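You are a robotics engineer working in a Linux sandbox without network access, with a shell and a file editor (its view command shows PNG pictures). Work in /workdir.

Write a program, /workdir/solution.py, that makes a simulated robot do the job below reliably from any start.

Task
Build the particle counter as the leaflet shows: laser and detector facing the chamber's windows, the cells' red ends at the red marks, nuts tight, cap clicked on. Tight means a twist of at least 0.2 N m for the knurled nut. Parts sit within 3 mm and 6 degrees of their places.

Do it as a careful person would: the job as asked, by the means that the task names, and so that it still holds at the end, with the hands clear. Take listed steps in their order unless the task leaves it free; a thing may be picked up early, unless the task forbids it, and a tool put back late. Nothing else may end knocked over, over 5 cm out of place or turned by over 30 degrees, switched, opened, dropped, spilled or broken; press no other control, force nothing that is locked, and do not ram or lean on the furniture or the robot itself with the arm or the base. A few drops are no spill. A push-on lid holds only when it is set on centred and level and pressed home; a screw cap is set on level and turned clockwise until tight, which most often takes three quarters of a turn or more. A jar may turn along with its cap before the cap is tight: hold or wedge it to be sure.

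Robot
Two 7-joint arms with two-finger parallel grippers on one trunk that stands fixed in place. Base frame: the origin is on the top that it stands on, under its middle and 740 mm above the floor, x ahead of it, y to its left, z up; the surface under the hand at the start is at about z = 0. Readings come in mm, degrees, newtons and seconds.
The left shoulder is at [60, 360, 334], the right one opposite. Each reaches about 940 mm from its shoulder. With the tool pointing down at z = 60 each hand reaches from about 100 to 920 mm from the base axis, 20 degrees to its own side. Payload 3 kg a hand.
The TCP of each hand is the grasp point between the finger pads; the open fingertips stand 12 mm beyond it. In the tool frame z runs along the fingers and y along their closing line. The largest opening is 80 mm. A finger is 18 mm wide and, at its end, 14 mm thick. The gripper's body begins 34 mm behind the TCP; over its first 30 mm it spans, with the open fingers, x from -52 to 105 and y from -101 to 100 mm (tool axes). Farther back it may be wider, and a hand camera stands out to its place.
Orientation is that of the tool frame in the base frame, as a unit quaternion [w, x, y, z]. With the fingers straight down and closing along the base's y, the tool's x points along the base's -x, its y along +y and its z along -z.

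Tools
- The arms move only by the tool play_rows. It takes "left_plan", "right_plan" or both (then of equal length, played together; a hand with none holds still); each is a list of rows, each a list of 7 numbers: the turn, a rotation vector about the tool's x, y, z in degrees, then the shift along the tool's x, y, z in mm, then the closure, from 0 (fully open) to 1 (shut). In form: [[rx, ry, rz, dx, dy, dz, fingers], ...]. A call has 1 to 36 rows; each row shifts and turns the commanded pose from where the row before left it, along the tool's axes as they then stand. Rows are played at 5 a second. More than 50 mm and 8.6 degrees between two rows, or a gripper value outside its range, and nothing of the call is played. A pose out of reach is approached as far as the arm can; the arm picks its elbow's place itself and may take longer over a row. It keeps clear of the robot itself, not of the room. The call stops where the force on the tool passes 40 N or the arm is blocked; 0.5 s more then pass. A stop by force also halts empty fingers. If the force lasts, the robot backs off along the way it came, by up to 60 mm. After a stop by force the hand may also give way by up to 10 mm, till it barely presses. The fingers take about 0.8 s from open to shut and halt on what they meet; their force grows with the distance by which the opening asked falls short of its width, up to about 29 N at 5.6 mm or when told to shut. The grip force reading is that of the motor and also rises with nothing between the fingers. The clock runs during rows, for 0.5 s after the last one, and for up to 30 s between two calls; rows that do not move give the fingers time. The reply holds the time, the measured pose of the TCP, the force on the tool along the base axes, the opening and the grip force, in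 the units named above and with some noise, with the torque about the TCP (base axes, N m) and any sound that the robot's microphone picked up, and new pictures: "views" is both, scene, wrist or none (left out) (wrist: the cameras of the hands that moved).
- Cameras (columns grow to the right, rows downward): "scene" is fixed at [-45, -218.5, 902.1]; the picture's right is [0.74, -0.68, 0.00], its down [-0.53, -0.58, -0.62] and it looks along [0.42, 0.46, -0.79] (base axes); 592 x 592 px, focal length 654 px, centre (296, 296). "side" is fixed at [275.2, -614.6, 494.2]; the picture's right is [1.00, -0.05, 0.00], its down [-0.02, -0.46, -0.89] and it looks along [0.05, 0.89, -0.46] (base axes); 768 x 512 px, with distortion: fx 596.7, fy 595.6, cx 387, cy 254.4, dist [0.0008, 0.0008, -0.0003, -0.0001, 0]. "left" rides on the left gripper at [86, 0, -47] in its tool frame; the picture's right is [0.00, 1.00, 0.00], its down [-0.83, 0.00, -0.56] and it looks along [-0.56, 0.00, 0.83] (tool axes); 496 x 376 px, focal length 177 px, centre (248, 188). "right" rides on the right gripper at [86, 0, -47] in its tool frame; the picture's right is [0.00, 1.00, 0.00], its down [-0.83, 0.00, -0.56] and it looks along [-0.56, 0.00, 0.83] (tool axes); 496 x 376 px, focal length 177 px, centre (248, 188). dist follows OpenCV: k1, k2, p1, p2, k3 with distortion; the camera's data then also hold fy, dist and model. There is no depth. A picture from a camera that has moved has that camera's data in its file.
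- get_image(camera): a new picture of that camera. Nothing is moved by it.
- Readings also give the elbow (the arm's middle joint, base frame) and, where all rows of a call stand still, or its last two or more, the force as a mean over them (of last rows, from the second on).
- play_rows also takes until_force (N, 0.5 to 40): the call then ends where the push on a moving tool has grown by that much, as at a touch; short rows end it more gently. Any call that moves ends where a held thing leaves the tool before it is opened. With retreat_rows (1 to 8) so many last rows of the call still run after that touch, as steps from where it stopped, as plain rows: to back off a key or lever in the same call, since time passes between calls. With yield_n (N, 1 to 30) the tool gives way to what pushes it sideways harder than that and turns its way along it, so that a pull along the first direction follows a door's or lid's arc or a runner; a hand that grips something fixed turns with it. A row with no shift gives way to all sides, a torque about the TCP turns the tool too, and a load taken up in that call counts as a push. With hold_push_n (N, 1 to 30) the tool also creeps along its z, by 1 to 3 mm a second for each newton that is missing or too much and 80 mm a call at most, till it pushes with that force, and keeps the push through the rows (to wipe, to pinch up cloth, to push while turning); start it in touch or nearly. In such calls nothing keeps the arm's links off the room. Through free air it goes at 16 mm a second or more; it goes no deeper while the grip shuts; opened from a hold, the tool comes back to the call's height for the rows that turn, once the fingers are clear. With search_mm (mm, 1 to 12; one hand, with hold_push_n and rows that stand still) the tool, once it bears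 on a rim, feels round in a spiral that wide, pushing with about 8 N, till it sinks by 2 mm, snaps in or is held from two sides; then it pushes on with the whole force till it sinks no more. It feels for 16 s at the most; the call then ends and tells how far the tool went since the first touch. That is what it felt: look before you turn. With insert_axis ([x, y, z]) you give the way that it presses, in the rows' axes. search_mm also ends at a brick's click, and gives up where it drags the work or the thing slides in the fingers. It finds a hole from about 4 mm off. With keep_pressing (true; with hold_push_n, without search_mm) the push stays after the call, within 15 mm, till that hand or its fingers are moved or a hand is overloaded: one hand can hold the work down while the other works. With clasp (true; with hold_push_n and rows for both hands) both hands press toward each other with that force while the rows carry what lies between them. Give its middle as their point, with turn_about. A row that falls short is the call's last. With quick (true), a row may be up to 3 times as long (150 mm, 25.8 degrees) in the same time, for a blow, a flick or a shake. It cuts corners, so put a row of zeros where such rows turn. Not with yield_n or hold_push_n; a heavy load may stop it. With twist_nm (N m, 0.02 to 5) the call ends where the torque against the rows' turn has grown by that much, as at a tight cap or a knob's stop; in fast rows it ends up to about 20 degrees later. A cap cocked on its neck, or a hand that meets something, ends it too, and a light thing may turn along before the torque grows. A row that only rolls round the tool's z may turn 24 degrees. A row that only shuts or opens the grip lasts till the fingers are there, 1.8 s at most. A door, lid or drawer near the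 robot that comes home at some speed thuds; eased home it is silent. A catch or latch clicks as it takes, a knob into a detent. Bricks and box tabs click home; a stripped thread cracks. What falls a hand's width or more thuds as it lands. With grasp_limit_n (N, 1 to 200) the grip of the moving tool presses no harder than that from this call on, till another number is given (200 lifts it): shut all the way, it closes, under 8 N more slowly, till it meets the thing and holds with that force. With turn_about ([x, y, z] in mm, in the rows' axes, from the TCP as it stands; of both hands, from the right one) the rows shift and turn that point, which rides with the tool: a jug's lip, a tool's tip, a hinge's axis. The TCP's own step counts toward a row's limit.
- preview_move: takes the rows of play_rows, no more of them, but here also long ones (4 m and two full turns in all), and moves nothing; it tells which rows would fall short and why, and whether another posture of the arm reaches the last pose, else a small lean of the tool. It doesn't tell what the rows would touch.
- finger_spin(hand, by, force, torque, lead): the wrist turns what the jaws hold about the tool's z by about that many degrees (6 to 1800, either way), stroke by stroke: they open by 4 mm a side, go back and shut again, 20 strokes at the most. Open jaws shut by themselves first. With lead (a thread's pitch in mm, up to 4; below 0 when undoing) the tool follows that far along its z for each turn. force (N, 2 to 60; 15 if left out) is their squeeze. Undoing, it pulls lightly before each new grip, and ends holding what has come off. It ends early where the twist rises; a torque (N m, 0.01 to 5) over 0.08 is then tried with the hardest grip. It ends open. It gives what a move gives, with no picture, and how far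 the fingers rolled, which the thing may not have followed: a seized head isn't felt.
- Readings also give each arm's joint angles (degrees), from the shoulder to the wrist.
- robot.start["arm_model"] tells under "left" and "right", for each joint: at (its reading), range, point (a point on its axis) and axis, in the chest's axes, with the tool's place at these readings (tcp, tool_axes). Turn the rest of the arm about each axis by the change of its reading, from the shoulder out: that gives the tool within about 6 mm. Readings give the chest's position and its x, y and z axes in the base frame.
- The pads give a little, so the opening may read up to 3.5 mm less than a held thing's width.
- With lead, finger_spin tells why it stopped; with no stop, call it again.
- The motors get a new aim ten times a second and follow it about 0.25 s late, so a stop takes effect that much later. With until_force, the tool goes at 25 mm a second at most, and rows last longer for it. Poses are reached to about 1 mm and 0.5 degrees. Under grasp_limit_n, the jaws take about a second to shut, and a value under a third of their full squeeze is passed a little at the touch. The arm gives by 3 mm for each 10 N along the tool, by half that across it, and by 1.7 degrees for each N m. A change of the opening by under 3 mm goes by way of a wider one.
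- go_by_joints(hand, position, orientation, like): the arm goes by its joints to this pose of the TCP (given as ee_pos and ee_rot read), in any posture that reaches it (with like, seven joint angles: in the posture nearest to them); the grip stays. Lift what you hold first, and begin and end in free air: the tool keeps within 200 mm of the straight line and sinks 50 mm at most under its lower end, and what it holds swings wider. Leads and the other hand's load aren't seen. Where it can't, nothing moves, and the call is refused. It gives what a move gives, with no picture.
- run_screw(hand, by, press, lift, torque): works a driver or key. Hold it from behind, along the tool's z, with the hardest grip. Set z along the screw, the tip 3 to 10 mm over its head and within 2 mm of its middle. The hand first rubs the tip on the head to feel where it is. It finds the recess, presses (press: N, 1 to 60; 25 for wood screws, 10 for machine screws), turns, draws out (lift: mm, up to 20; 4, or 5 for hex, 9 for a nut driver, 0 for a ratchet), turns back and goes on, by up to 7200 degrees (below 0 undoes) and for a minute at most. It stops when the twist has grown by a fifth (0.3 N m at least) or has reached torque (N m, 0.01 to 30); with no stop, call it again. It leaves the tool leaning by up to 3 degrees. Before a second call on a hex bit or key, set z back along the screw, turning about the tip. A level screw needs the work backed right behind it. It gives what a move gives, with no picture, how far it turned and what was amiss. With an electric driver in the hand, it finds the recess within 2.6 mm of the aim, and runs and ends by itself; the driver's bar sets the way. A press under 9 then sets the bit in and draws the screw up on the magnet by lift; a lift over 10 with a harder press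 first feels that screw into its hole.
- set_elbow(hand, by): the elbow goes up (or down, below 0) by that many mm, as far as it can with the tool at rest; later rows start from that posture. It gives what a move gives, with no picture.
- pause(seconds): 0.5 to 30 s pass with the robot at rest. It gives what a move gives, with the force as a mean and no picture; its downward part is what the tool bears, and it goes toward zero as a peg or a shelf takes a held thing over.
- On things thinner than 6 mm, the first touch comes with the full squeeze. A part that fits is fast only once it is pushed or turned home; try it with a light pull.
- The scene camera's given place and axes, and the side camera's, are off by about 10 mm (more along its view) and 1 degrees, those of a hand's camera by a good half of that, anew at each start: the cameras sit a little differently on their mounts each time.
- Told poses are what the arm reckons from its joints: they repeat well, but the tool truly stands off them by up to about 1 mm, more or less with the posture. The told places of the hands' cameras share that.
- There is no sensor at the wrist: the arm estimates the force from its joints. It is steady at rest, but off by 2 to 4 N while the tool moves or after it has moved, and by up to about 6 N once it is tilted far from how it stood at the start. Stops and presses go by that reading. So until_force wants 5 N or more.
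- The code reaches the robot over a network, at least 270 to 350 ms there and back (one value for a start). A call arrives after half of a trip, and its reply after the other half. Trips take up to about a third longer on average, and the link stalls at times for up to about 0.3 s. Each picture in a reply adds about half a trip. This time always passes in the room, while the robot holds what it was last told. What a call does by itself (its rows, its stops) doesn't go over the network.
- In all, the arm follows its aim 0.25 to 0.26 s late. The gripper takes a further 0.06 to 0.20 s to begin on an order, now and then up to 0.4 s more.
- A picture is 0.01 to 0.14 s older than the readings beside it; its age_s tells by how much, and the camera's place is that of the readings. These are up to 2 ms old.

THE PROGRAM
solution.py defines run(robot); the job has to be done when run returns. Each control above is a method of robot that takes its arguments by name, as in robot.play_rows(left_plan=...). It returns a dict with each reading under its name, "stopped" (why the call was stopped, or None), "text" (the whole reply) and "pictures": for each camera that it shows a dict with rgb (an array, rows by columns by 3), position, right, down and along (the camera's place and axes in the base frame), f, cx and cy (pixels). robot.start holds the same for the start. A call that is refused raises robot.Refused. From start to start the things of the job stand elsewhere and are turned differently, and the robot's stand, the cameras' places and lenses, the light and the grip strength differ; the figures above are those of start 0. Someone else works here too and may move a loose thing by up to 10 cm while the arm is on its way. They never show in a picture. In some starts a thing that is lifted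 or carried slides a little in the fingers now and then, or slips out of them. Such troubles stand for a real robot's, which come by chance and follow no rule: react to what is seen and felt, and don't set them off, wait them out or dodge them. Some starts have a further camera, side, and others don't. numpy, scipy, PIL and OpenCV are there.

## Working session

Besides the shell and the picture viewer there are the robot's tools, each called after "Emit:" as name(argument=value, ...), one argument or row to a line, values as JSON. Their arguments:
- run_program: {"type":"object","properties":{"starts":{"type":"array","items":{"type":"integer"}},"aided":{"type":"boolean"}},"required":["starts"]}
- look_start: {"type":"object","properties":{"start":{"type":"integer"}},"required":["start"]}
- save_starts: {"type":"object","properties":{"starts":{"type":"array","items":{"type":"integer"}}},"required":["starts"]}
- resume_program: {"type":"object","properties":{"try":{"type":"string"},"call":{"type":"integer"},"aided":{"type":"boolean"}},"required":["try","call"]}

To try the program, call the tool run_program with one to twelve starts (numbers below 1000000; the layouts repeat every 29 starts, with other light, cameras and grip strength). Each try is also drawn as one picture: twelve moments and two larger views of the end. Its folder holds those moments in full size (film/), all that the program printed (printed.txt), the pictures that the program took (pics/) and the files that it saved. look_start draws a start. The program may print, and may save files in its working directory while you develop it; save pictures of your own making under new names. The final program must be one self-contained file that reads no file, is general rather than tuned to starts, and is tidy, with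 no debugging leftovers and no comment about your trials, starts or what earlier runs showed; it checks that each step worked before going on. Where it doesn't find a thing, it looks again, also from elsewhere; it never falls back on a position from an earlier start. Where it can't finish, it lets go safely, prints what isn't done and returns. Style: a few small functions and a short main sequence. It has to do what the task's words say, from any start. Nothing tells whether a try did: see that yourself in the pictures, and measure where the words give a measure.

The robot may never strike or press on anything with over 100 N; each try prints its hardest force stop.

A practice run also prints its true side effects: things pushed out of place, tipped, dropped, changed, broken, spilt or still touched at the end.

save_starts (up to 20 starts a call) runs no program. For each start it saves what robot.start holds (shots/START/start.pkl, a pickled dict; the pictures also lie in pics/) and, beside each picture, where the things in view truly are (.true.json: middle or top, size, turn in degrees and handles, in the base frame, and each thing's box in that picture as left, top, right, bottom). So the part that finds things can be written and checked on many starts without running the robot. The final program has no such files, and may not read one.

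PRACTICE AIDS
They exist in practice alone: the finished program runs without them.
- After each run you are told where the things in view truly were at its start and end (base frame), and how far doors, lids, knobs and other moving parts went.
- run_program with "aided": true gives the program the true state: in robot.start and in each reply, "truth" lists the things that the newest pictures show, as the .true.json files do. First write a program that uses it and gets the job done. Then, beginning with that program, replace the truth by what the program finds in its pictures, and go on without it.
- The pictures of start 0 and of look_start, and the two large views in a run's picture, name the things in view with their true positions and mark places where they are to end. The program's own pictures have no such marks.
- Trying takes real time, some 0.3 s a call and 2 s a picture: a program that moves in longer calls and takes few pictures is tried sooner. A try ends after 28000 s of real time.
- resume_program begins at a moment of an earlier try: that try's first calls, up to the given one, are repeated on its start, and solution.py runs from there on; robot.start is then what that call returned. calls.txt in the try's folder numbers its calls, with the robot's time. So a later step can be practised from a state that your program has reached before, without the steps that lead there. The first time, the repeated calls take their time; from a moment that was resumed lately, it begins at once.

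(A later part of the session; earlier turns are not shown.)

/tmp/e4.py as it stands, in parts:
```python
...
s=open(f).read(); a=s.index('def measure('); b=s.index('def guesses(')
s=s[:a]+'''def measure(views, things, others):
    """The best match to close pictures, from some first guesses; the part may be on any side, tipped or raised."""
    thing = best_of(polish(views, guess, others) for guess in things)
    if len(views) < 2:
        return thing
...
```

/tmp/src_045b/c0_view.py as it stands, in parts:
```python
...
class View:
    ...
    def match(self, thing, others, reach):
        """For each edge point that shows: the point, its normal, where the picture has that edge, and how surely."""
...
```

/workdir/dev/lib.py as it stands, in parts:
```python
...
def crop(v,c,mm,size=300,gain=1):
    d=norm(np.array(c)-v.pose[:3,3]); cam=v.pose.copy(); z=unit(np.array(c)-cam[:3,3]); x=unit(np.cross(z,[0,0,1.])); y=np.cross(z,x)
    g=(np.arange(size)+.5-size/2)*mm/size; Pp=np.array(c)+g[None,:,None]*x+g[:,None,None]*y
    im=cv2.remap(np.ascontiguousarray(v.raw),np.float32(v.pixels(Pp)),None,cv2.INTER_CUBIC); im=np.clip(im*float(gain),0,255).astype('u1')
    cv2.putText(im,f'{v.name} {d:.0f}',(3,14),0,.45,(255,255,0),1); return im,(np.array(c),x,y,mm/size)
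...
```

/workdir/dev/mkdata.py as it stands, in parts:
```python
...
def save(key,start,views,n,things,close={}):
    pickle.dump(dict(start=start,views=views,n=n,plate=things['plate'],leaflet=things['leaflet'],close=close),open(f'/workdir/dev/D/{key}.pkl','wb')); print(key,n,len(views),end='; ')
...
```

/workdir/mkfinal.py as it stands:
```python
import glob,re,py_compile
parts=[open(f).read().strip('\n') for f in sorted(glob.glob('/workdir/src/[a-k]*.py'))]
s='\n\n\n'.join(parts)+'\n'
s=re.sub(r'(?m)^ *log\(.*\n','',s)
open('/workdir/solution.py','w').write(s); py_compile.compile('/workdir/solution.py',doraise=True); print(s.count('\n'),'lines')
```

```bash
cd /workdir; python mkfinal.py; wc solution.py; python -m pyflakes solution.py 2>&1 | head; grep -n "log(\|open(\|pickle\|truth\|start [0-9]" solution.py | head; cp solution.py final_a.py; cat src/i_nuts.py
```

```text
1936 lines
 1936 12410 99736 solution.py
python3.13: No module named pyflakes
116:    return np.log(rgb + 6) @ np.float32([[0.7, -0.4, 0.15], [0, 0.8, 0.15], [-0.7, -0.4, 0.15]])
125:    return 3.5 * np.log1p(distance / 4) + np.log(SPREADS.prod(1) / 1e-3)[colours]
# ---------------------------------------------------------------- nuts

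OPEN_ON_NUT, PITCH, TIGHT = 33, 1.0, 0.2


def turning_stops(room, seat):
    """(sweep, stop) for an upright hand on a nut: how far it has room to turn, about each heading."""
    poses = seat @ turn(Z, np.arange(0, 360, 2)) @ shift(z=13.5) @ DOWN
    clear = [room.hand_gap(pose, hand_boxes(OPEN_ON_NUT, 26)) > 1.5 for pose in poses]
    sweeps = np.minimum(4 * ndimage.distance_transform_edt(np.tile(clear, 3))[180:360] - 4, 66)
    return [(sweep, best_stop(room, [Stop(200 / sweep, pose, OPEN_ON_NUT, None)], 40))
            for sweep, pose in zip(sweeps, poses) if sweep >= 8]


def stroke(sweep, pace):
    """Rows that shut the fingers, roll clockwise by about pace degrees a row, open and roll back."""
    forth, back = int(np.ceil(sweep / pace)), int(np.ceil(sweep / 22))
    rolls = [0, *[sweep / forth] * forth, 0, 0, *[-sweep / back] * back, 0]
    closures = [1] * (forth + 2) + [1 - OPEN_ON_NUT / 80] * (back + 2)
    return [[0, 0, float(roll), 0, 0, 0, closure] for roll, closure in zip(rolls, closures)]


def resists(arm, start, rows, twist):
    """Plays strokes from the start pose; tells whether the nut stood against that twist."""
    arm.slide(start, 60)
    reply = arm.read(arm.robot.play_rows(**{arm.side + "_plan": rows}, twist_nm=twist))
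    arm.aim = arm.pose
    arm.open_to(OPEN_ON_NUT)
    log("strokes", len(rows), twist, reply["stopped"], arm.force, step_of(inv(start) @ arm.pose))
    return "torque" in (reply["stopped"] or "")


def screw_down(arm, start, sweep, height):
    """Turns the nut as far as that height needs, unless it stands firm before; tells whether it then feels tight.

    The twist is only estimated, so no single stop counts; it reads truest in slow strokes."""
    quick, slow = stroke(sweep, 11), stroke(min(sweep, 34), 2.8)
    count, stops_in_a_row = 36 // len(quick), 0
    for _ in range(int(np.ceil(height / PITCH * 360 / (count * sweep)))):
        stops_in_a_row = stops_in_a_row + 1 if resists(arm, start, quick * count, 1.8 * TIGHT) else 0
        if stops_in_a_row == 3:
            break
    for _ in range(2):
        resists(arm, start, slow, 2 * TIGHT)
    return sum(resists(arm, start, slow, TIGHT) for _ in range(3)) >= 2


def thread_left(bench, name, view):
    """How far the nut still stands above the board."""
    others = bench.others(name)
    view.expect(others)
    nut = best_of(fitted([view], SHAPES["nut"], shift(z=-down) @ bench.seat(name), others, (0.4, 0.4, 4, 0, 0, 0))
                  for down in (0, THREAD / 2, THREAD))
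    log(name, "thread", nut.score, nut.pose[Z, 3], view=view, thing=nut)
    if nut.score < 0.2:
        raise Lost(name)
    bench.things[name] = nut
    return nut.pose[Z, 3] - bench.seat(name)[Z, 3] + THREAD


def tighten(bench, name):
    """Screws the nut down; tells whether it feels tight, is seen on the board and has not sunk any further."""
    if not install(bench, name):
        return False
    options = [(stop.cost, sweep, stop, arm) for arm in bench.arms
               for sweep, stop in turning_stops(bench.room(arm, name).around(bench.seat(name)), bench.seat(name))
               if stop.joints is not None]
    if not options:
        raise Trouble("no hand has room to turn the %s" % name)
    _, sweep, stop, arm = min(options, key=lambda option: option[0])
    log(name, "turn", arm.side, sweep, stop.cost, stop.pose[:2, X])
    view = approach(bench, arm, stop)
    before, centre = thread_left(bench, name, view), as_seen(bench, view, stop.pose)
    if not arm.slide(centre, 25, until_force=10):
        raise NoWay("the hand does not get down to the %s" % name)
    feels_tight = screw_down(arm, centre @ turn(Z, -sweep / 2), sweep, max(before, 1) + 0.5)
    arm.slide(centre, 60)
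    arm.slide(shift(z=LIFT) @ centre, 60)
    after = thread_left(bench, name, arm.picture())
    return feels_tight and before - 0.7 < after < 2.5
```

```bash
cd /workdir; cat src/k_run.py
```

```text
# ---------------------------------------------------------------- the job

def run(robot):
    bench, undone = Bench(robot), list(SEATS)
    try:
        bench.survey()
        for name in SEATS:
            with contextlib.suppress(Trouble):
                persist(bench, clear_away, name)
        for name in SEATS:
            persist(bench, install, name)
            if kind_of(name) == "nut":
                persist(bench, tighten, name)
            undone.remove(name)
    except (Trouble, robot.Refused) as trouble:
        print("Not done: %s (%s)." % (", ".join(undone), trouble))
    with contextlib.suppress(Trouble, robot.Refused):
        let_go(bench)
        for arm in bench.arms:
            bench.park(arm)
```

Emit:
run_program(
  starts=[136,137,138,139,140,141],
)

```text
start 136: the program ran to its end; ended at 1854 s after 701 calls; force stops 0; side effects: none; picture: runs/053_start136/film.png
truly, at the start (base frame, mm): focusing lens middle [352.0, 280.0, 31.0], turned -89.0 degrees; aperture plate middle [353.0, 226.0, 31.0], turned -89.0 degrees; shaping lens middle [353.0, 172.0, 31.0], turned -89.0 degrees; beam stop middle [352.0, 307.0, 31.0], turned -89.0 degrees; collecting lens middle [353.0, 199.0, 31.0], turned -89.0 degrees; detector plate middle [352.0, 253.0, 31.0], turned -89.0 degrees; laser module middle [104.0, 97.0, 18.0], turned -89.0 degrees; scattering chamber middle [159.0, 198.0, 23.0], turned -76.0 degrees; sheath sleeve middle [493.0, -178.0, 12.0], turned 137.0 degrees; sample jet middle [288.0, 251.0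, 20.0], turned -1.0 degrees; exhaust capsule middle [325.0, -151.0, 36.0], turned -128.0 degrees; air pump middle [435.0, -273.0, 22.0], turned -18.0 degrees; battery cell middle [340.0, -359.0, 9.0], turned 73.0 degrees; battery cell middle [344.0, -463.0, 9.0], turned -29.0 degrees; spacer sleeve middle [168.0, 26.0, 7.0], turned 8.0 degrees; spacer sleeve middle [250.0, 264.0, 7.0], turned -61.0 degrees
truly, at the end (base frame, mm): focusing lens middle [420.0, 28.0, 29.0], turned -90.0 degrees; aperture plate middle [420.0, 6.0, 29.0], turned -90.0 degrees; shaping lens middle [420.0, -16.0, 29.0], turned -90.0 degrees; beam stop middle [420.0, -106.0, 29.0], turned -90.0 degrees; collecting lens middle [420.0, -132.0, 29.0], turned -90.0 degrees; detector plate middle [420.0, -162.0, 29.0], turned -90.0 degrees; laser module middle [420.0, 64.0, 26.0], turned -90.0 degrees; scattering chamber middle [420.0, -61.0, 31.0], turned -90.0 degrees; sheath sleeve middle [421.0, -61.0, 54.0], turned 151.0 degrees; sample jet middle [421.0, -61.0, 71.0], turned -19.0 degrees; exhaust capsule middle [328.0, -52.0, 36.0], turned -99.0 degrees; air pump middle [327.0, -10.0, 30.0], turned -90.0 degrees; battery cell middle [345.0, 56.0, 17.0], turned -90.0 degrees; battery cell middle [309.0, 57.0, 17.0], turned -90.0 degrees; spacer sleeve middle [327.0, -102.0, 15.0], turned -52.0 degrees; spacer sleeve middle [327.0, -178.0, 15.0], turned -32.0 degrees

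start 137: the program ran to its end; ended at 1516 s after 627 calls; force stops 0; side effects: none; picture: runs/053_start137/film.png
truly, at the start (base frame, mm): focusing lens middle [421.0, 668.0, 31.0], turned -86.0 degrees; aperture plate middle [425.0, 614.0, 31.0], turned -86.0 degrees; shaping lens middle [429.0, 561.0, 31.0], turned -86.0 degrees; beam stop middle [419.0, 695.0, 31.0], turned -86.0 degrees; collecting lens middle [427.0, 587.0, 31.0], turned -86.0 degrees; detector plate middle [423.0, 641.0, 31.0], turned -86.0 degrees; laser module middle [574.0, 627.0, 18.0], turned 10.0 degrees; scattering chamber middle [282.0, 728.0, 23.0], turned -126.0 degrees; sheath sleeve middle [137.0, 592.0, 12.0], turned -105.0 degrees; sample jet middle [473.0, 298.0, 20.0], turned 119.0 degrees; exhaust capsule middle [381.0, 263.0, 36.0], turned 41.0 degrees; air pump middle [480.0, 411.0, 22.0], turned 41.0 degrees; battery cell middle [65.0, 148.0, 9.0], turned 7.0 degrees; battery cell middle [332.0, 41.0, 16.0], turned 111.0 degrees; spacer sleeve middle [497.0, 134.0, 7.0], turned 96.0 degrees; spacer sleeve middle [483.0, 192.0, 7.0], turned 176.0 degrees
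truly, at the end (base frame, mm): focusing lens middle [420.0, 428.0, 29.0], turned -90.0 degrees; aperture plate middle [420.0, 406.0, 29.0], turned 90.0 degrees; shaping lens middle [420.0, 384.0, 29.0], turned -90.0 degrees; beam stop middle [420.0, 294.0, 29.0], turned -89.0 degrees; collecting lens middle [420.0, 268.0, 29.0], turned 89.0 degrees; detector plate middle [420.0, 238.0, 29.0], turned -91.0 degrees; laser module middle [420.0, 464.0, 26.0], turned -90.0 degrees; scattering chamber middle [420.0, 339.0, 31.0], turned 90.0 degrees; sheath sleeve middle [420.0, 339.0, 54.0], turned -180.0 degrees; sample jet middle [420.0, 339.0, 71.0], turned 119.0 degrees; exhaust capsule middle [327.0, 349.0, 36.0], turned -3.0 degrees; air pump middle [326.0, 390.0, 30.0], turned -90.0 degrees; battery cell middle [344.0, 457.0, 17.0], turned -90.0 degrees; battery cell middle [309.0, 456.0, 17.0], turned -90.0 degrees; spacer sleeve middle [327.0, 222.0, 15.0], turned 112.0 degrees; spacer sleeve middle [327.0, 298.0, 15.0], turned -169.0 degrees

start 138: the program ran to its end; ended at 1483 s after 627 calls; force stops 0; side effects: none; picture: runs/053_start138/film.png
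truly, at the start (base frame, mm): focusing lens middle [319.0, 347.0, 31.0], turned -102.0 degrees; aperture plate middle [307.0, 295.0, 31.0], turned -102.0 degrees; shaping lens middle [296.0, 242.0, 31.0], turned -102.0 degrees; beam stop middle [325.0, 374.0, 31.0], turned -102.0 degrees; collecting lens middle [302.0, 268.0, 31.0], turned -102.0 degrees; detector plate middle [313.0, 321.0, 31.0], turned -102.0 degrees; laser module middle [444.0, 456.0, 18.0], turned -180.0 degrees; scattering chamber middle [223.0, 305.0, 23.0], turned -99.0 degrees; sheath sleeve middle [458.0, 223.0, 12.0], turned -6.0 degrees; sample jet middle [322.0, 17.0, 28.0], turned -70.0 degrees; exhaust capsule middle [443.0, 174.0, 36.0], turned 3.0 degrees; air pump middle [290.0, -337.0, 22.0], turned -15.0 degrees; battery cell middle [168.0, -230.0, 9.0], turned -64.0 degrees; battery cell middle [342.0, -210.0, 16.0], turned 91.0 degrees; spacer sleeve middle [176.0, 370.0, 7.0], turned -113.0 degrees; spacer sleeve middle [255.0, -5.0, 7.0], turned -172.0 degrees
truly, at the end (base frame, mm): focusing lens middle [420.0, 128.0, 29.0], turned -90.0 degrees; aperture plate middle [420.0, 106.0, 29.0], turned -91.0 degrees; shaping lens middle [420.0, 84.0, 29.0], turned -90.0 degrees; beam stop middle [420.0, -6.0, 29.0], turned -90.0 degrees; collecting lens middle [420.0, -32.0, 29.0], turned -90.0 degrees; detector plate middle [420.0, -62.0, 29.0], turned -90.0 degrees; laser module middle [420.0, 164.0, 26.0], turned -90.0 degrees; scattering chamber middle [420.0, 39.0, 31.0], turned -90.0 degrees; sheath sleeve middle [420.0, 39.0, 54.0], turned -51.0 degrees; sample jet middle [420.0, 39.0, 71.0], turned -59.0 degrees; exhaust capsule middle [327.0, 48.0, 36.0], turned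 -57.0 degrees; air pump middle [327.0, 90.0, 30.0], turned -90.0 degrees; battery cell middle [345.0, 157.0, 17.0], turned -90.0 degrees; battery cell middle [309.0, 157.0, 17.0], turned -90.0 degrees; spacer sleeve middle [327.0, -78.0, 15.0], turned 112.0 degrees; spacer sleeve middle [327.0, -2.0, 15.0], turned 158.0 degrees

start 139: the program ran to its end; ended at 1470 s after 602 calls; force stops 0; side effects: none; picture: runs/053_start139/film.png
truly, at the start (base frame, mm): focusing lens middle [401.0, 414.0, 31.0], turned -93.0 degrees; aperture plate middle [398.0, 360.0, 31.0], turned -93.0 degrees; shaping lens middle [395.0, 306.0, 31.0], turned -93.0 degrees; beam stop middle [403.0, 441.0, 31.0], turned -93.0 degrees; collecting lens middle [397.0, 333.0, 31.0], turned -93.0 degrees; detector plate middle [400.0, 387.0, 31.0], turned -93.0 degrees; laser module middle [473.0, 275.0, 18.0], turned 167.0 degrees; scattering chamber middle [300.0, 411.0, 23.0], turned -98.0 degrees; sheath sleeve middle [485.0, 125.0, 12.0], turned 6.0 degrees; sample jet middle [162.0, 254.0, 20.0], turned 21.0 degrees; exhaust capsule middle [249.0, 271.0, 28.0], turned -83.0 degrees; air pump middle [468.0, -179.0, 22.0], turned 44.0 degrees; battery cell middle [106.0, -119.0, 9.0], turned 139.0 degrees; battery cell middle [292.0, -174.0, 16.0], turned 85.0 degrees; spacer sleeve middle [380.0, -153.0, 7.0], turned -139.0 degrees; spacer sleeve middle [353.0, 232.0, 7.0], turned -171.0 degrees
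truly, at the end (base frame, mm): focusing lens middle [420.0, 129.0, 29.0], turned 90.0 degrees; aperture plate middle [420.0, 106.0, 29.0], turned -90.0 degrees; shaping lens middle [420.0, 84.0, 29.0], turned -90.0 degrees; beam stop middle [420.0, -6.0, 29.0], turned 90.0 degrees; collecting lens middle [420.0, -32.0, 29.0], turned -90.0 degrees; detector plate middle [420.0, -62.0, 29.0], turned -90.0 degrees; laser module middle [420.0, 164.0, 26.0], turned -90.0 degrees; scattering chamber middle [420.0, 39.0, 31.0], turned -90.0 degrees; sheath sleeve middle [421.0, 38.0, 54.0], turned -8.0 degrees; sample jet middle [421.0, 38.0, 71.0], turned -70.0 degrees; exhaust capsule middle [327.0, 48.0, 36.0], turned -144.0 degrees; air pump middle [327.0, 90.0, 30.0], turned -90.0 degrees; battery cell middle [345.0, 157.0, 17.0], turned -90.0 degrees; battery cell middle [309.0, 157.0, 17.0], turned -90.0 degrees; spacer sleeve middle [327.0, -2.0, 15.0], turned -109.0 degrees; spacer sleeve middle [327.0, -78.0, 15.0], turned 113.0 degrees

start 140: the program ran to its end; ended at 1658 s after 659 calls; force stops 0; side effects: none; picture: runs/053_start140/film.png
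truly, at the start (base frame, mm): focusing lens middle [379.0, 263.0, 31.0], turned -95.0 degrees; aperture plate middle [375.0, 209.0, 31.0], turned -95.0 degrees; shaping lens middle [370.0, 156.0, 31.0], turned -95.0 degrees; beam stop middle [381.0, 290.0, 31.0], turned -95.0 degrees; collecting lens middle [373.0, 182.0, 31.0], turned -95.0 degrees; detector plate middle [377.0, 236.0, 31.0], turned -95.0 degrees; laser module middle [407.0, 427.0, 18.0], turned -112.0 degrees; scattering chamber middle [183.0, 183.0, 23.0], turned -29.0 degrees; sheath sleeve middle [530.0, 207.0, 12.0], turned 1.0 degrees; sample jet middle [451.0, 190.0, 20.0], turned -17.0 degrees; exhaust capsule middle [243.0, 175.0, 28.0], turned -102.0 degrees; air pump middle [487.0, -116.0, 22.0], turned 64.0 degrees; battery cell middle [325.0, -326.0, 13.0], turned 18.0 degrees; battery cell middle [401.0, -406.0, 9.0], turned 70.0 degrees; spacer sleeve middle [485.0, -199.0, 7.0], turned -87.0 degrees; spacer sleeve middle [357.0, -393.0, 7.0], turned 160.0 degrees
truly, at the end (base frame, mm): focusing lens middle [420.0, 28.0, 29.0], turned -90.0 degrees; aperture plate middle [420.0, 6.0, 29.0], turned -89.0 degrees; shaping lens middle [420.0, -16.0, 29.0], turned -90.0 degrees; beam stop middle [420.0, -106.0, 29.0], turned -90.0 degrees; collecting lens middle [420.0, -132.0, 29.0], turned -89.0 degrees; detector plate middle [420.0, -162.0, 29.0], turned -90.0 degrees; laser module middle [420.0, 64.0, 26.0], turned -90.0 degrees; scattering chamber middle [420.0, -61.0, 31.0], turned -90.0 degrees; sheath sleeve middle [421.0, -61.0, 54.0], turned -60.0 degrees; sample jet middle [421.0, -60.0, 71.0], turned -17.0 degrees; exhaust capsule middle [327.0, -52.0, 36.0],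 turned -103.0 degrees; air pump middle [327.0, -10.0, 30.0], turned -90.0 degrees; battery cell middle [309.0, 56.0, 17.0], turned -90.0 degrees; battery cell middle [346.0, 57.0, 17.0], turned -90.0 degrees; spacer sleeve middle [327.0, -102.0, 15.0], turned -73.0 degrees; spacer sleeve middle [327.0, -178.0, 15.0], turned -154.0 degrees

start 141: the program ran to its end; ended at 1617 s after 619 calls; force stops 0; side effects: none; picture: runs/053_start141/film.png
truly, at the start (base frame, mm): focusing lens middle [312.0, 297.0, 31.0], turned -74.0 degrees; aperture plate middle [327.0, 245.0, 31.0], turned -74.0 degrees; shaping lens middle [341.0, 193.0, 31.0], turned -74.0 degrees; beam stop middle [305.0, 323.0, 31.0], turned -74.0 degrees; collecting lens middle [334.0, 219.0, 31.0], turned -74.0 degrees; detector plate middle [320.0, 271.0, 31.0], turned -74.0 degrees; laser module middle [329.0, 430.0, 18.0], turned -61.0 degrees; scattering chamber middle [124.0, 217.0, 23.0], turned -154.0 degrees; sheath sleeve middle [418.0, 157.0, 12.0], turned -9.0 degrees; sample jet middle [185.0, -121.0, 20.0], turned -42.0 degrees; exhaust capsule middle [427.0, -260.0, 28.0], turned 134.0 degrees; air pump middle [177.0, -49.0, 22.0], turned 98.0 degrees; battery cell middle [315.0, -300.0, 16.0], turned -94.0 degrees; battery cell middle [283.0, -404.0, 9.0], turned -31.0 degrees; spacer sleeve middle [483.0, -243.0, 7.0], turned 87.0 degrees; spacer sleeve middle [189.0, -273.0, 7.0], turned 9.0 degrees
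truly, at the end (base frame, mm): focusing lens middle [420.0, 28.0, 29.0], turned -89.0 degrees; aperture plate middle [420.0, 6.0, 29.0], turned -90.0 degrees; shaping lens middle [420.0, -16.0, 29.0], turned -91.0 degrees; beam stop middle [420.0, -106.0, 29.0], turned -90.0 degrees; collecting lens middle [420.0, -132.0, 29.0], turned -90.0 degrees; detector plate middle [420.0, -162.0, 29.0], turned -90.0 degrees; laser module middle [420.0, 64.0, 26.0], turned -90.0 degrees; scattering chamber middle [420.0, -61.0, 31.0], turned -90.0 degrees; sheath sleeve middle [420.0, -61.0, 54.0], turned -39.0 degrees; sample jet middle [420.0, -61.0, 71.0], turned -13.0 degrees; exhaust capsule middle [327.0, -52.0, 36.0], turned 150.0 degrees; air pump middle [327.0, -10.0, 30.0], turned -90.0 degrees; battery cell middle [309.0, 57.0, 17.0], turned -90.0 degrees; battery cell middle [345.0, 57.0, 17.0], turned -90.0 degrees; spacer sleeve middle [327.0, -102.0, 15.0], turned 118.0 degrees; spacer sleeve middle [327.0, -178.0, 15.0], turned -158.0 degrees
```

View /workdir/runs/053_start137/film.png

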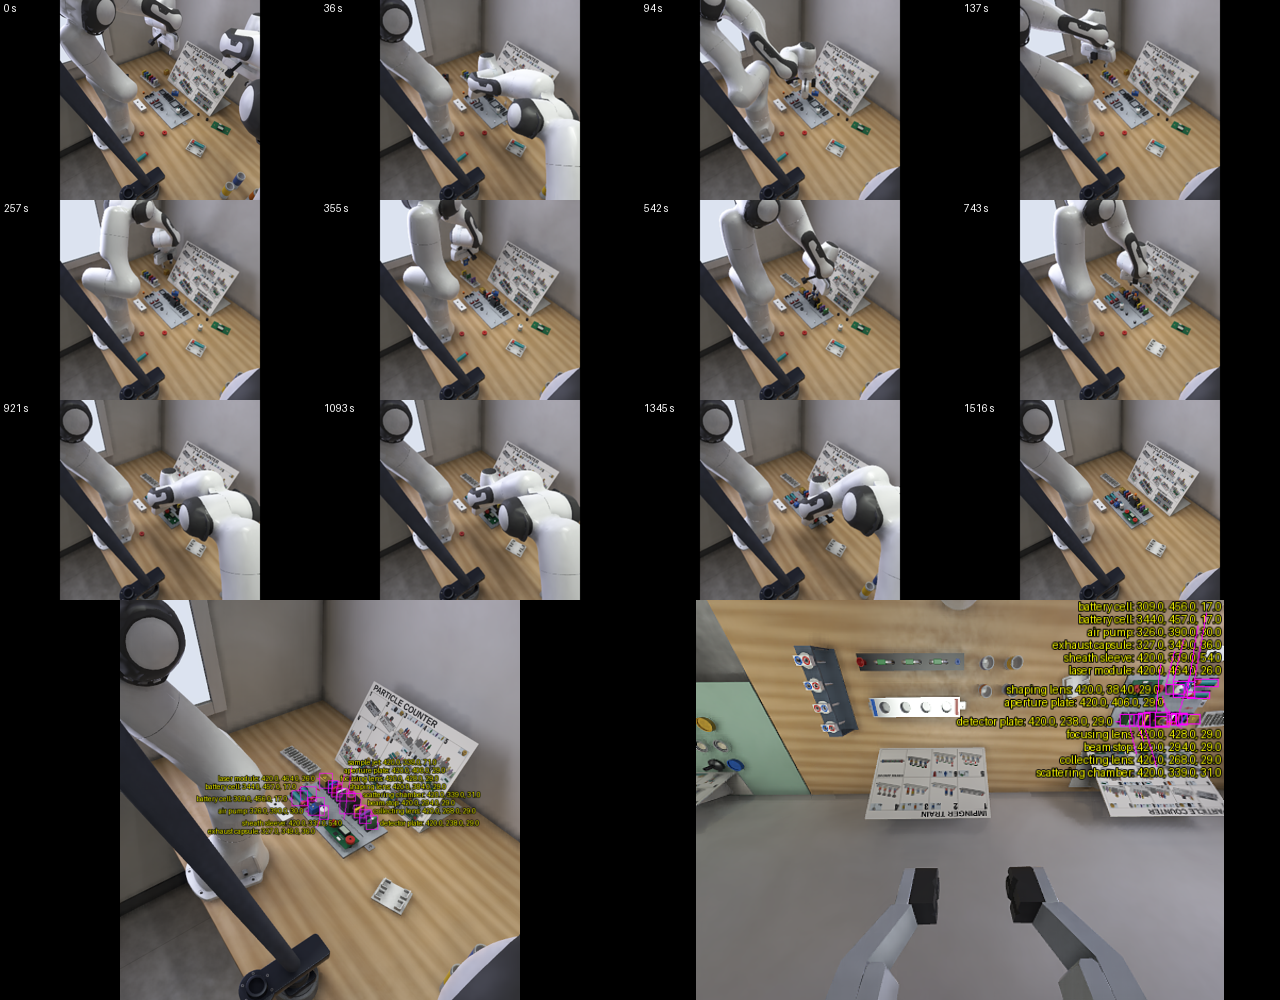

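```bash
cd /workdir; for d in runs/053_*; do echo $d; cat $d/printed.txt | head -5; ls $d; ls $d/film | tail -4; done 2>&1 | head -40
```

```text
runs/053_start136
calls.txt
film
film.png
pics
printed.txt
solution.py
08_1082s.png
09_1339s.png
10_1567s.png
11_1854s.png
runs/053_start137
calls.txt
film
film.png
pics
printed.txt
solution.py
08_921s.png
09_1093s.png
10_1345s.png
11_1516s.png
runs/053_start138
calls.txt
film
film.png
pics
printed.txt
solution.py
08_872s.png
09_1031s.png
10_1271s.png
11_1483s.png
runs/053_start139
calls.txt
film
film.png
pics
printed.txt
solution.py
```

```bash
cd /workdir; ls runs/053_start136/pics | tail -6; tail -12 runs/053_start136/calls.txt | cut -c1-200; cat > dev/ends.py <<'EOF'
import sys,glob,os,re
from PIL import Image, ImageDraw
runs=sorted(sum([glob.glob(a) for a in sys.argv[1:]],[]))
tiles=[]
for r in runs:
    ps=sorted([p for p in glob.glob(r+'/pics/*.png') if 'left' in os.path.basename(p) or 'right' in os.path.basename(p)], key=lambda p:int(re.match(r'\d+',os.path.basename(p)).group()))
    im=Image.open(ps[-1]).convert('RGB').crop((108,60,388,320)).resize((448,416),Image.LANCZOS)
    ImageDraw.Draw(im).text((4,4),r[-8:]+' '+os.path.basename(ps[-1]),fill=(255,255,0))
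    tiles.append(im)
W=3;H=(len(tiles)+2)//3
S=Image.new('RGB',(448*W,416*H))
for i,t in enumerate(tiles): S.paste(t,(448*(i%W),416*(i//W)))
S.save('v/s.png')
EOF
rm -f v/s.png; python dev/ends.py 'runs/053_*'
```

```text
728_left.json
728_left.png
731_left.json
731_left.png
763_left.json
763_left.png
690 1834.6 s play_rows
691 1835.6 s play_rows
692 1837.2 s play_rows
693 1838.5 s play_rows
694 1839.5 s play_rows
695 1841.3 s play_rows
696 1842.5 s play_rows
697 1844.7 s play_rows
698 1846.5 s play_rows
699 1847.5 s play_rows
700 1850.6 s go_by_joints
701 1853.4 s go_by_joints
```

View /workdir/v/s.png

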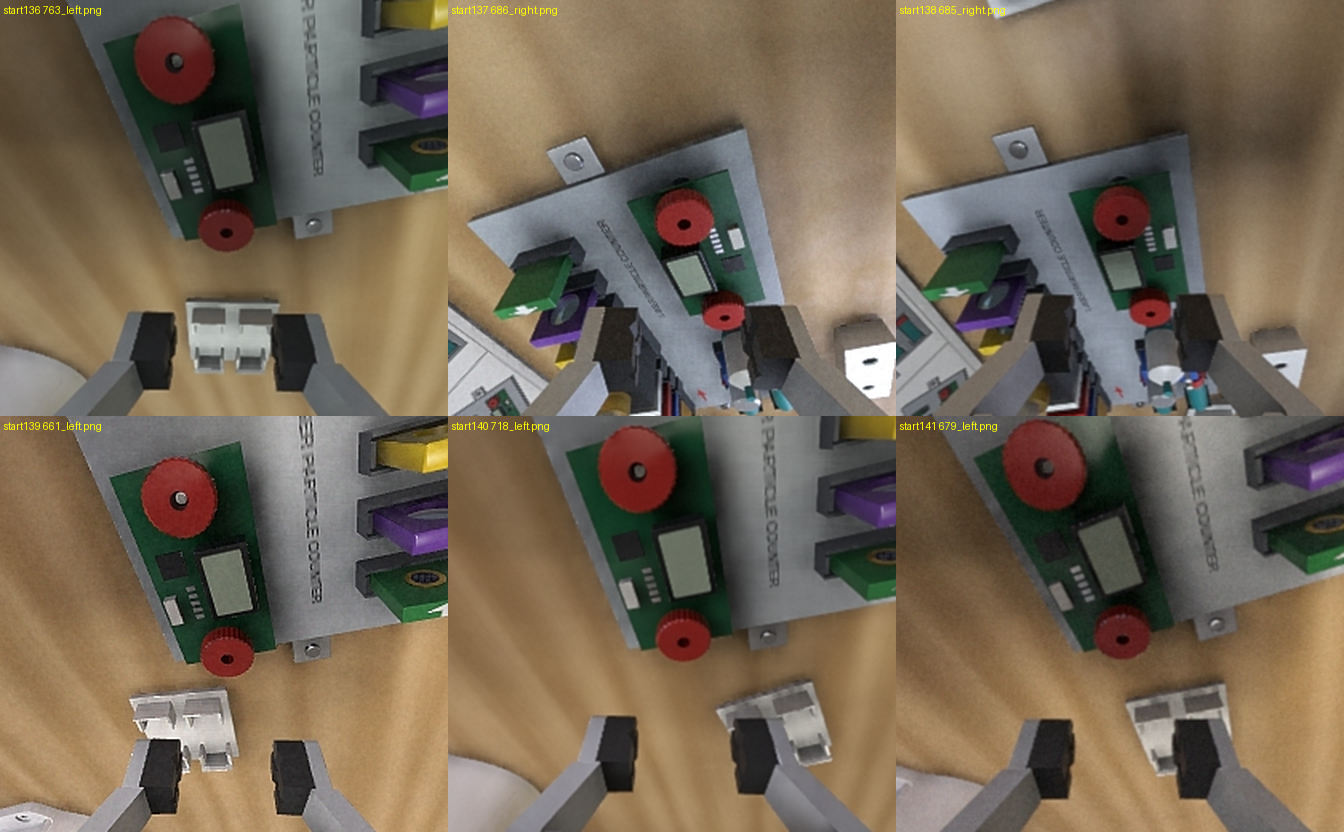

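Emit:
run_program(
  starts=[142,143,144,145,146,147],
)

```text
start 142: the program ran to its end; ended at 1537 s after 633 calls; force stops 0; side effects: none; picture: runs/054_start142/film.png
truly, at the start (base frame, mm): focusing lens middle [300.0, 347.0, 31.0], turned -94.0 degrees; aperture plate middle [296.0, 293.0, 31.0], turned -94.0 degrees; shaping lens middle [293.0, 239.0, 31.0], turned -94.0 degrees; beam stop middle [301.0, 374.0, 31.0], turned -94.0 degrees; collecting lens middle [294.0, 266.0, 31.0], turned -94.0 degrees; detector plate middle [298.0, 320.0, 31.0], turned -94.0 degrees; laser module middle [221.0, -8.0, 18.0], turned -121.0 degrees; scattering chamber middle [127.0, 208.0, 23.0], turned 100.0 degrees; sheath sleeve middle [427.0, 459.0, 12.0], turned -117.0 degrees; sample jet middle [217.0, -138.0, 20.0], turned -121.0 degrees; exhaust capsule middle [160.0, 50.0, 28.0], turned 106.0 degrees; air pump middle [354.0, -315.0, 22.0], turned -33.0 degrees; battery cell middle [416.0, -219.0, 9.0], turned 168.0 degrees; battery cell middle [254.0, -362.0, 9.0], turned -61.0 degrees; spacer sleeve middle [273.0, -180.0, 7.0], turned -141.0 degrees; spacer sleeve middle [374.0, 204.0, 7.0], turned -86.0 degrees
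truly, at the end (base frame, mm): focusing lens middle [420.0, 78.0, 29.0], turned -91.0 degrees; aperture plate middle [420.0, 56.0, 29.0], turned -90.0 degrees; shaping lens middle [420.0, 34.0, 29.0], turned -90.0 degrees; beam stop middle [420.0, -56.0, 29.0], turned -90.0 degrees; collecting lens middle [420.0, -82.0, 29.0], turned -90.0 degrees; detector plate middle [420.0, -112.0, 29.0], turned -89.0 degrees; laser module middle [420.0, 114.0, 26.0], turned -90.0 degrees; scattering chamber middle [420.0, -11.0, 31.0], turned 90.0 degrees; sheath sleeve middle [419.0, -10.0, 54.0], turned 150.0 degrees; sample jet middle [419.0, -10.0, 71.0], turned -91.0 degrees; exhaust capsule middle [327.0, -2.0, 36.0], turned 77.0 degrees; air pump middle [327.0, 40.0, 30.0], turned -90.0 degrees; battery cell middle [309.0, 107.0, 17.0], turned -90.0 degrees; battery cell middle [346.0, 107.0, 17.0], turned -90.0 degrees; spacer sleeve middle [327.0, -52.0, 15.0], turned -111.0 degrees; spacer sleeve middle [327.0, -128.0, 15.0], turned -147.0 degrees

start 143: the program ran to its end; ended at 2003 s after 748 calls; force stops 1, the hardest at 40 N; side effects: none; picture: runs/054_start143/film.png
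truly, at the start (base frame, mm): focusing lens middle [291.0, 402.0, 31.0], turned -54.0 degrees; aperture plate middle [324.0, 359.0, 31.0], turned -54.0 degrees; shaping lens middle [356.0, 315.0, 31.0], turned -54.0 degrees; beam stop middle [275.0, 424.0, 31.0], turned -54.0 degrees; collecting lens middle [340.0, 337.0, 31.0], turned -54.0 degrees; detector plate middle [307.0, 381.0, 31.0], turned -54.0 degrees; laser module middle [194.0, 288.0, 18.0], turned 156.0 degrees; scattering chamber middle [198.0, 371.0, 23.0], turned 161.0 degrees; sheath sleeve middle [482.0, 180.0, 12.0], turned 39.0 degrees; sample jet middle [360.0, 93.0, 28.0], turned -139.0 degrees; exhaust capsule middle [340.0, -42.0, 36.0], turned 49.0 degrees; air pump middle [483.0, 36.0, 22.0], turned 39.0 degrees; battery cell middle [146.0, -227.0, 9.0], turned -134.0 degrees; battery cell middle [382.0, -276.0, 9.0], turned 137.0 degrees; spacer sleeve middle [268.0, 57.0, 7.0], turned -57.0 degrees; spacer sleeve middle [207.0, 73.0, 7.0], turned -26.0 degrees
truly, at the end (base frame, mm): focusing lens middle [420.0, 128.0, 29.0], turned -89.0 degrees; aperture plate middle [420.0, 106.0, 29.0], turned 90.0 degrees; shaping lens middle [420.0, 84.0, 29.0], turned -90.0 degrees; beam stop middle [420.0, -6.0, 29.0], turned -90.0 degrees; collecting lens middle [420.0, -32.0, 29.0], turned -90.0 degrees; detector plate middle [420.0, -62.0, 29.0], turned -90.0 degrees; laser module middle [420.0, 164.0, 26.0], turned -90.0 degrees; scattering chamber middle [420.0, 39.0, 31.0], turned 90.0 degrees; sheath sleeve middle [420.0, 39.0, 54.0], turned 23.0 degrees; sample jet middle [420.0, 39.0, 71.0], turned -50.0 degrees; exhaust capsule middle [326.0, 48.0, 36.0], turned 34.0 degrees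; air pump middle [327.0, 90.0, 30.0], turned -90.0 degrees; battery cell middle [309.0, 157.0, 17.0], turned -90.0 degrees; battery cell middle [346.0, 156.0, 17.0], turned -90.0 degrees; spacer sleeve middle [327.0, -2.0, 15.0], turned -71.0 degrees; spacer sleeve middle [327.0, -78.0, 15.0], turned -116.0 degrees

start 144: the program ran to its end; ended at 1688 s after 645 calls; force stops 0; side effects: none; picture: runs/054_start144/film.png
truly, at the start (base frame, mm): focusing lens middle [371.0, 289.0, 31.0], turned -93.0 degrees; aperture plate middle [369.0, 235.0, 31.0], turned -93.0 degrees; shaping lens middle [366.0, 181.0, 31.0], turned -93.0 degrees; beam stop middle [373.0, 316.0, 31.0], turned -93.0 degrees; collecting lens middle [367.0, 208.0, 31.0], turned -93.0 degrees; detector plate middle [370.0, 262.0, 31.0], turned -93.0 degrees; laser module middle [107.0, -51.0, 18.0], turned -146.0 degrees; scattering chamber middle [288.0, 315.0, 23.0], turned 19.0 degrees; sheath sleeve middle [272.0, 141.0, 12.0], turned 131.0 degrees; sample jet middle [251.0, -55.0, 20.0], turned -65.0 degrees; exhaust capsule middle [436.0, -76.0, 35.0], turned 147.0 degrees; air pump middle [296.0, -444.0, 22.0], turned 92.0 degrees; battery cell middle [343.0, -379.0, 9.0], turned 126.0 degrees; battery cell middle [312.0, -242.0, 9.0], turned -40.0 degrees; spacer sleeve middle [208.0, -132.0, 7.0], turned 39.0 degrees; spacer sleeve middle [401.0, -239.0, 7.0], turned 176.0 degrees
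truly, at the end (base frame, mm): focusing lens middle [420.0, 28.0, 29.0], turned -90.0 degrees; aperture plate middle [420.0, 6.0, 29.0], turned -89.0 degrees; shaping lens middle [420.0, -16.0, 29.0], turned -90.0 degrees; beam stop middle [420.0, -106.0, 29.0], turned -89.0 degrees; collecting lens middle [420.0, -132.0, 29.0], turned -89.0 degrees; detector plate middle [420.0, -162.0, 29.0], turned -89.0 degrees; laser module middle [420.0, 64.0, 26.0], turned -90.0 degrees; scattering chamber middle [420.0, -61.0, 31.0], turned -90.0 degrees; sheath sleeve middle [421.0, -61.0, 54.0], turned 101.0 degrees; sample jet middle [421.0, -61.0, 71.0], turned -93.0 degrees; exhaust capsule middle [327.0, -52.0, 36.0], turned 117.0 degrees; air pump middle [327.0, -10.0, 30.0], turned -90.0 degrees; battery cell middle [345.0, 57.0, 17.0], turned -90.0 degrees; battery cell middle [309.0, 57.0, 17.0], turned -90.0 degrees; spacer sleeve middle [327.0, -178.0, 15.0], turned 39.0 degrees; spacer sleeve middle [327.0, -102.0, 15.0], turned -154.0 degrees

start 145: the program ran to its end; ended at 1810 s after 729 calls; force stops 0; side effects: none; picture: runs/054_start145/film.png
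truly, at the start (base frame, mm): focusing lens middle [341.0, 579.0, 31.0], turned -82.0 degrees; aperture plate middle [349.0, 526.0, 31.0], turned -82.0 degrees; shaping lens middle [356.0, 472.0, 31.0], turned -82.0 degrees; beam stop middle [338.0, 606.0, 31.0], turned -82.0 degrees; collecting lens middle [353.0, 499.0, 31.0], turned -82.0 degrees; detector plate middle [345.0, 552.0, 31.0], turned -82.0 degrees; laser module middle [488.0, 589.0, 18.0], turned 145.0 degrees; scattering chamber middle [125.0, 551.0, 23.0], turned 26.0 degrees; sheath sleeve middle [501.0, 674.0, 12.0], turned -43.0 degrees; sample jet middle [341.0, 254.0, 28.0], turned -42.0 degrees; exhaust capsule middle [488.0, 243.0, 28.0], turned 124.0 degrees; air pump middle [567.0, -57.0, 22.0], turned -84.0 degrees; battery cell middle [275.0, 56.0, 9.0], turned 161.0 degrees; battery cell middle [294.0, -32.0, 16.0], turned 105.0 degrees; spacer sleeve middle [204.0, 249.0, 7.0], turned -121.0 degrees; spacer sleeve middle [430.0, 451.0, 7.0], turned 162.0 degrees
truly, at the end (base frame, mm): focusing lens middle [420.0, 328.0, 29.0], turned 90.0 degrees; aperture plate middle [420.0, 306.0, 29.0], turned 90.0 degrees; shaping lens middle [420.0, 284.0, 29.0], turned 90.0 degrees; beam stop middle [420.0, 194.0, 29.0], turned 90.0 degrees; collecting lens middle [420.0, 168.0, 29.0], turned 90.0 degrees; detector plate middle [420.0, 138.0, 29.0], turned -90.0 degrees; laser module middle [420.0, 364.0, 26.0], turned -90.0 degrees; scattering chamber middle [420.0, 239.0, 31.0], turned -90.0 degrees; sheath sleeve middle [421.0, 240.0, 54.0], turned -132.0 degrees; sample jet middle [421.0, 240.0, 71.0], turned 13.0 degrees; exhaust capsule middle [327.0, 248.0, 36.0], turned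 124.0 degrees; air pump middle [327.0, 290.0, 30.0], turned -90.0 degrees; battery cell middle [346.0, 357.0, 17.0], turned -90.0 degrees; battery cell middle [309.0, 357.0, 17.0], turned -90.0 degrees; spacer sleeve middle [327.0, 198.0, 15.0], turned -137.0 degrees; spacer sleeve middle [327.0, 122.0, 15.0], turned 116.0 degrees

start 146: the program ran to its end; ended at 1507 s after 619 calls; force stops 0; side effects: none; picture: runs/054_start146/film.png
truly, at the start (base frame, mm): focusing lens middle [357.0, 592.0, 31.0], turned -100.0 degrees; aperture plate middle [348.0, 539.0, 31.0], turned -100.0 degrees; shaping lens middle [338.0, 486.0, 31.0], turned -100.0 degrees; beam stop middle [362.0, 619.0, 31.0], turned -100.0 degrees; collecting lens middle [343.0, 512.0, 31.0], turned -100.0 degrees; detector plate middle [352.0, 565.0, 31.0], turned -100.0 degrees; laser module middle [147.0, 553.0, 18.0], turned 123.0 degrees; scattering chamber middle [263.0, 698.0, 23.0], turned -64.0 degrees; sheath sleeve middle [495.0, 518.0, 12.0], turned -45.0 degrees; sample jet middle [367.0, 132.0, 28.0], turned -106.0 degrees; exhaust capsule middle [197.0, 256.0, 28.0], turned -104.0 degrees; air pump middle [537.0, -17.0, 22.0], turned 116.0 degrees; battery cell middle [113.0, 116.0, 9.0], turned 90.0 degrees; battery cell middle [361.0, 36.0, 9.0], turned -156.0 degrees; spacer sleeve middle [428.0, 30.0, 7.0], turned 14.0 degrees; spacer sleeve middle [463.0, 95.0, 7.0], turned 55.0 degrees
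truly, at the end (base frame, mm): focusing lens middle [420.0, 328.0, 29.0], turned -90.0 degrees; aperture plate middle [420.0, 306.0, 29.0], turned -90.0 degrees; shaping lens middle [420.0, 284.0, 29.0], turned 90.0 degrees; beam stop middle [420.0, 194.0, 29.0], turned 90.0 degrees; collecting lens middle [420.0, 168.0, 29.0], turned 90.0 degrees; detector plate middle [420.0, 138.0, 29.0], turned -90.0 degrees; laser module middle [420.0, 364.0, 26.0], turned -90.0 degrees; scattering chamber middle [420.0, 239.0, 31.0], turned 90.0 degrees; sheath sleeve middle [420.0, 239.0, 54.0], turned -29.0 degrees; sample jet middle [420.0, 240.0, 71.0], turned -152.0 degrees; exhaust capsule middle [327.0, 248.0, 36.0], turned -104.0 degrees; air pump middle [327.0, 290.0, 30.0], turned -90.0 degrees; battery cell middle [309.0, 357.0, 17.0], turned -90.0 degrees; battery cell middle [345.0, 357.0, 17.0], turned -90.0 degrees; spacer sleeve middle [327.0, 122.0, 15.0], turned 29.0 degrees; spacer sleeve middle [327.0, 198.0, 15.0], turned 71.0 degrees

start 147: the program ran to its end; ended at 1497 s after 601 calls; force stops 0; side effects: none; picture: runs/054_start147/film.png
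truly, at the start (base frame, mm): focusing lens middle [398.0, 377.0, 31.0], turned -97.0 degrees; aperture plate middle [391.0, 324.0, 31.0], turned -97.0 degrees; shaping lens middle [384.0, 270.0, 31.0], turned -97.0 degrees; beam stop middle [401.0, 404.0, 31.0], turned -97.0 degrees; collecting lens middle [387.0, 297.0, 31.0], turned -97.0 degrees; detector plate middle [394.0, 351.0, 31.0], turned -97.0 degrees; laser module middle [221.0, 240.0, 18.0], turned -33.0 degrees; scattering chamber middle [221.0, 367.0, 23.0], turned -19.0 degrees; sheath sleeve middle [477.0, 259.0, 12.0], turned -52.0 degrees; sample jet middle [276.0, 372.0, 20.0], turned 120.0 degrees; exhaust capsule middle [355.0, 14.0, 36.0], turned -179.0 degrees; air pump middle [413.0, -177.0, 22.0], turned -67.0 degrees; battery cell middle [275.0, -328.0, 9.0], turned 144.0 degrees; battery cell middle [372.0, -239.0, 9.0], turned 32.0 degrees; spacer sleeve middle [490.0, -31.0, 7.0], turned -139.0 degrees; spacer sleeve middle [276.0, -129.0, 7.0], turned -57.0 degrees
truly, at the end (base frame, mm): focusing lens middle [420.0, 128.0, 29.0], turned -90.0 degrees; aperture plate middle [420.0, 106.0, 29.0], turned -90.0 degrees; shaping lens middle [420.0, 84.0, 29.0], turned -90.0 degrees; beam stop middle [420.0, -6.0, 29.0], turned -89.0 degrees; collecting lens middle [420.0, -32.0, 29.0], turned -90.0 degrees; detector plate middle [420.0, -62.0, 29.0], turned -89.0 degrees; laser module middle [420.0, 164.0, 26.0], turned -90.0 degrees; scattering chamber middle [420.0, 39.0, 31.0], turned -90.0 degrees; sheath sleeve middle [421.0, 39.0, 54.0], turned -23.0 degrees; sample jet middle [420.0, 39.0, 71.0], turned 135.0 degrees; exhaust capsule middle [327.0, 48.0, 36.0], turned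 -104.0 degrees; air pump middle [327.0, 90.0, 30.0], turned -90.0 degrees; battery cell middle [308.0, 157.0, 17.0], turned -90.0 degrees; battery cell middle [345.0, 157.0, 17.0], turned -90.0 degrees; spacer sleeve middle [327.0, -78.0, 15.0], turned -155.0 degrees; spacer sleeve middle [327.0, -2.0, 15.0], turned -11.0 degrees
```

```bash
cd /workdir; cat runs/054_*/printed.txt | head; grep -n -i "stop\|force\|refus" runs/054_start143/calls.txt | cut -c1-200 | head -20; ls runs/054_start143/film; rm -f v/s.png; python dev/ends.py 'runs/054_*'
```

```text
00_0s.png
01_47s.png
02_97s.png
03_187s.png
04_293s.png
05_456s.png
06_710s.png
07_876s.png
08_1090s.png
09_1358s.png
10_1686s.png
11_2003s.png
```

View /workdir/v/s.png

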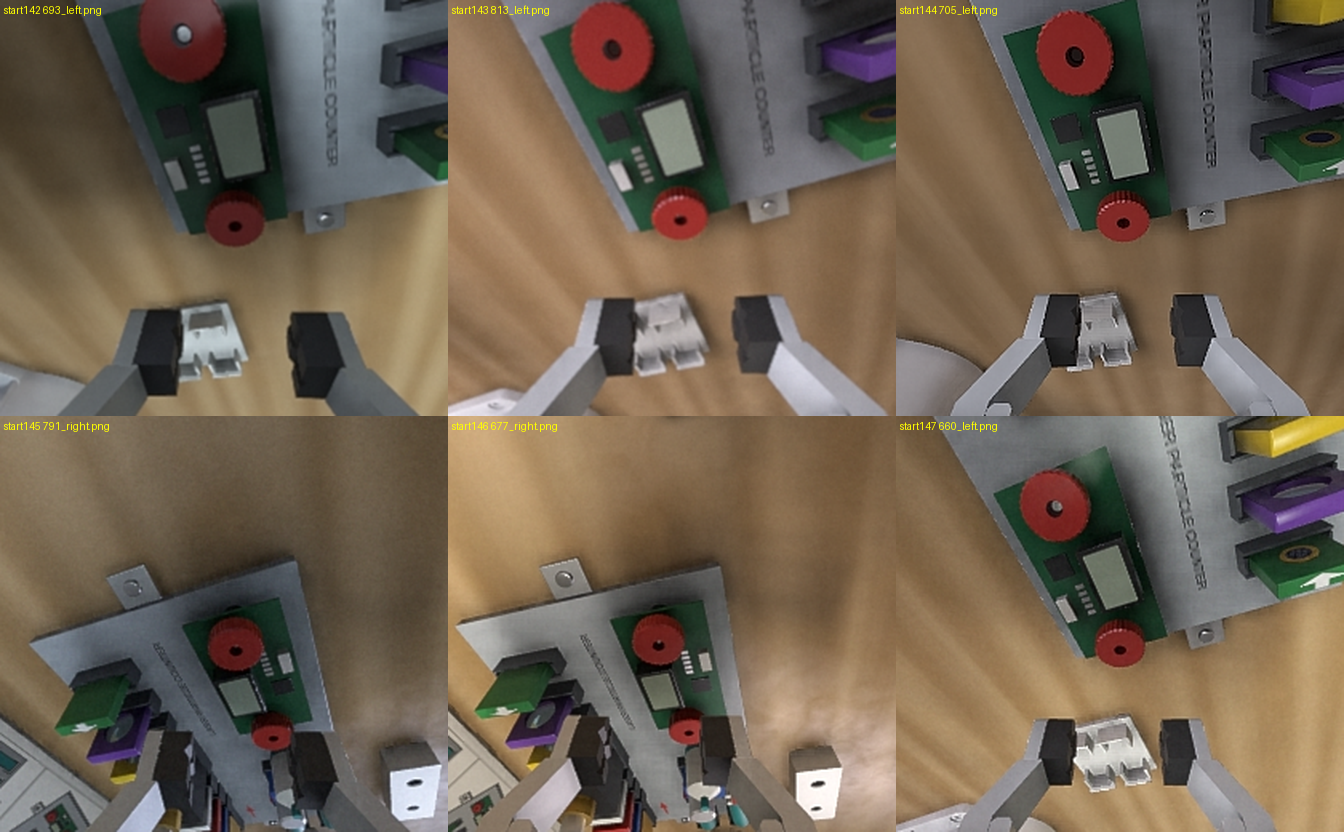

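```bash
cd /workdir; cat > dev/sheet_all.py <<'EOF'
import sys,glob,os,re
from PIL import Image, ImageDraw
r=glob.glob(sys.argv[1])[0]; a,b=int(sys.argv[2]),int(sys.argv[3])
ps=sorted([p for p in glob.glob(r+'/pics/*.png') if 'left' in os.path.basename(p) or 'right' in os.path.basename(p)], key=lambda p:int(re.match(r'\d+',os.path.basename(p)).group()))
print(len(ps))
ps=ps[a:b]
W=9;w,h=176,164
S=Image.new('RGB',(w*W,h*((len(ps)+W-1)//W)))
for i,p in enumerate(ps):
    im=Image.open(p).convert('RGB').crop((108,60,388,320)).resize((w,h),Image.LANCZOS)
    ImageDraw.Draw(im).text((2,2),os.path.basename(p)[:-4],fill=(255,255,0))
    S.paste(im,(w*(i%W),h*(i//W)))
S.save('v/s.png')
EOF
rm -f v/s.png; python dev/sheet_all.py 'runs/054_start143' 0 81; for d in runs/053_* runs/054_*; do echo -n "$d $(ls $d/pics/*.png | wc -l); "; done; cat runs/054_start143/pics/813_left.json | head -c 600
```

```text
138
runs/053_start136 122; runs/053_start137 101; runs/053_start138 109; runs/053_start139 101; runs/053_start140 106; runs/053_start141 101; runs/054_start142 103; runs/054_start143 140; runs/054_start144 108; runs/054_start145 148; runs/054_start146 103; runs/054_start147 100; {"position": [354.0, 4.9, 145.9], "right": [0.9506, -0.3102, -0.0031], "down": [-0.2546, -0.7861, 0.5632], "along": [-0.1772, -0.5346, -0.8263], "f": 176.6, "cx": 248.0, "cy": 188.0, "age_s": 0.033}
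```

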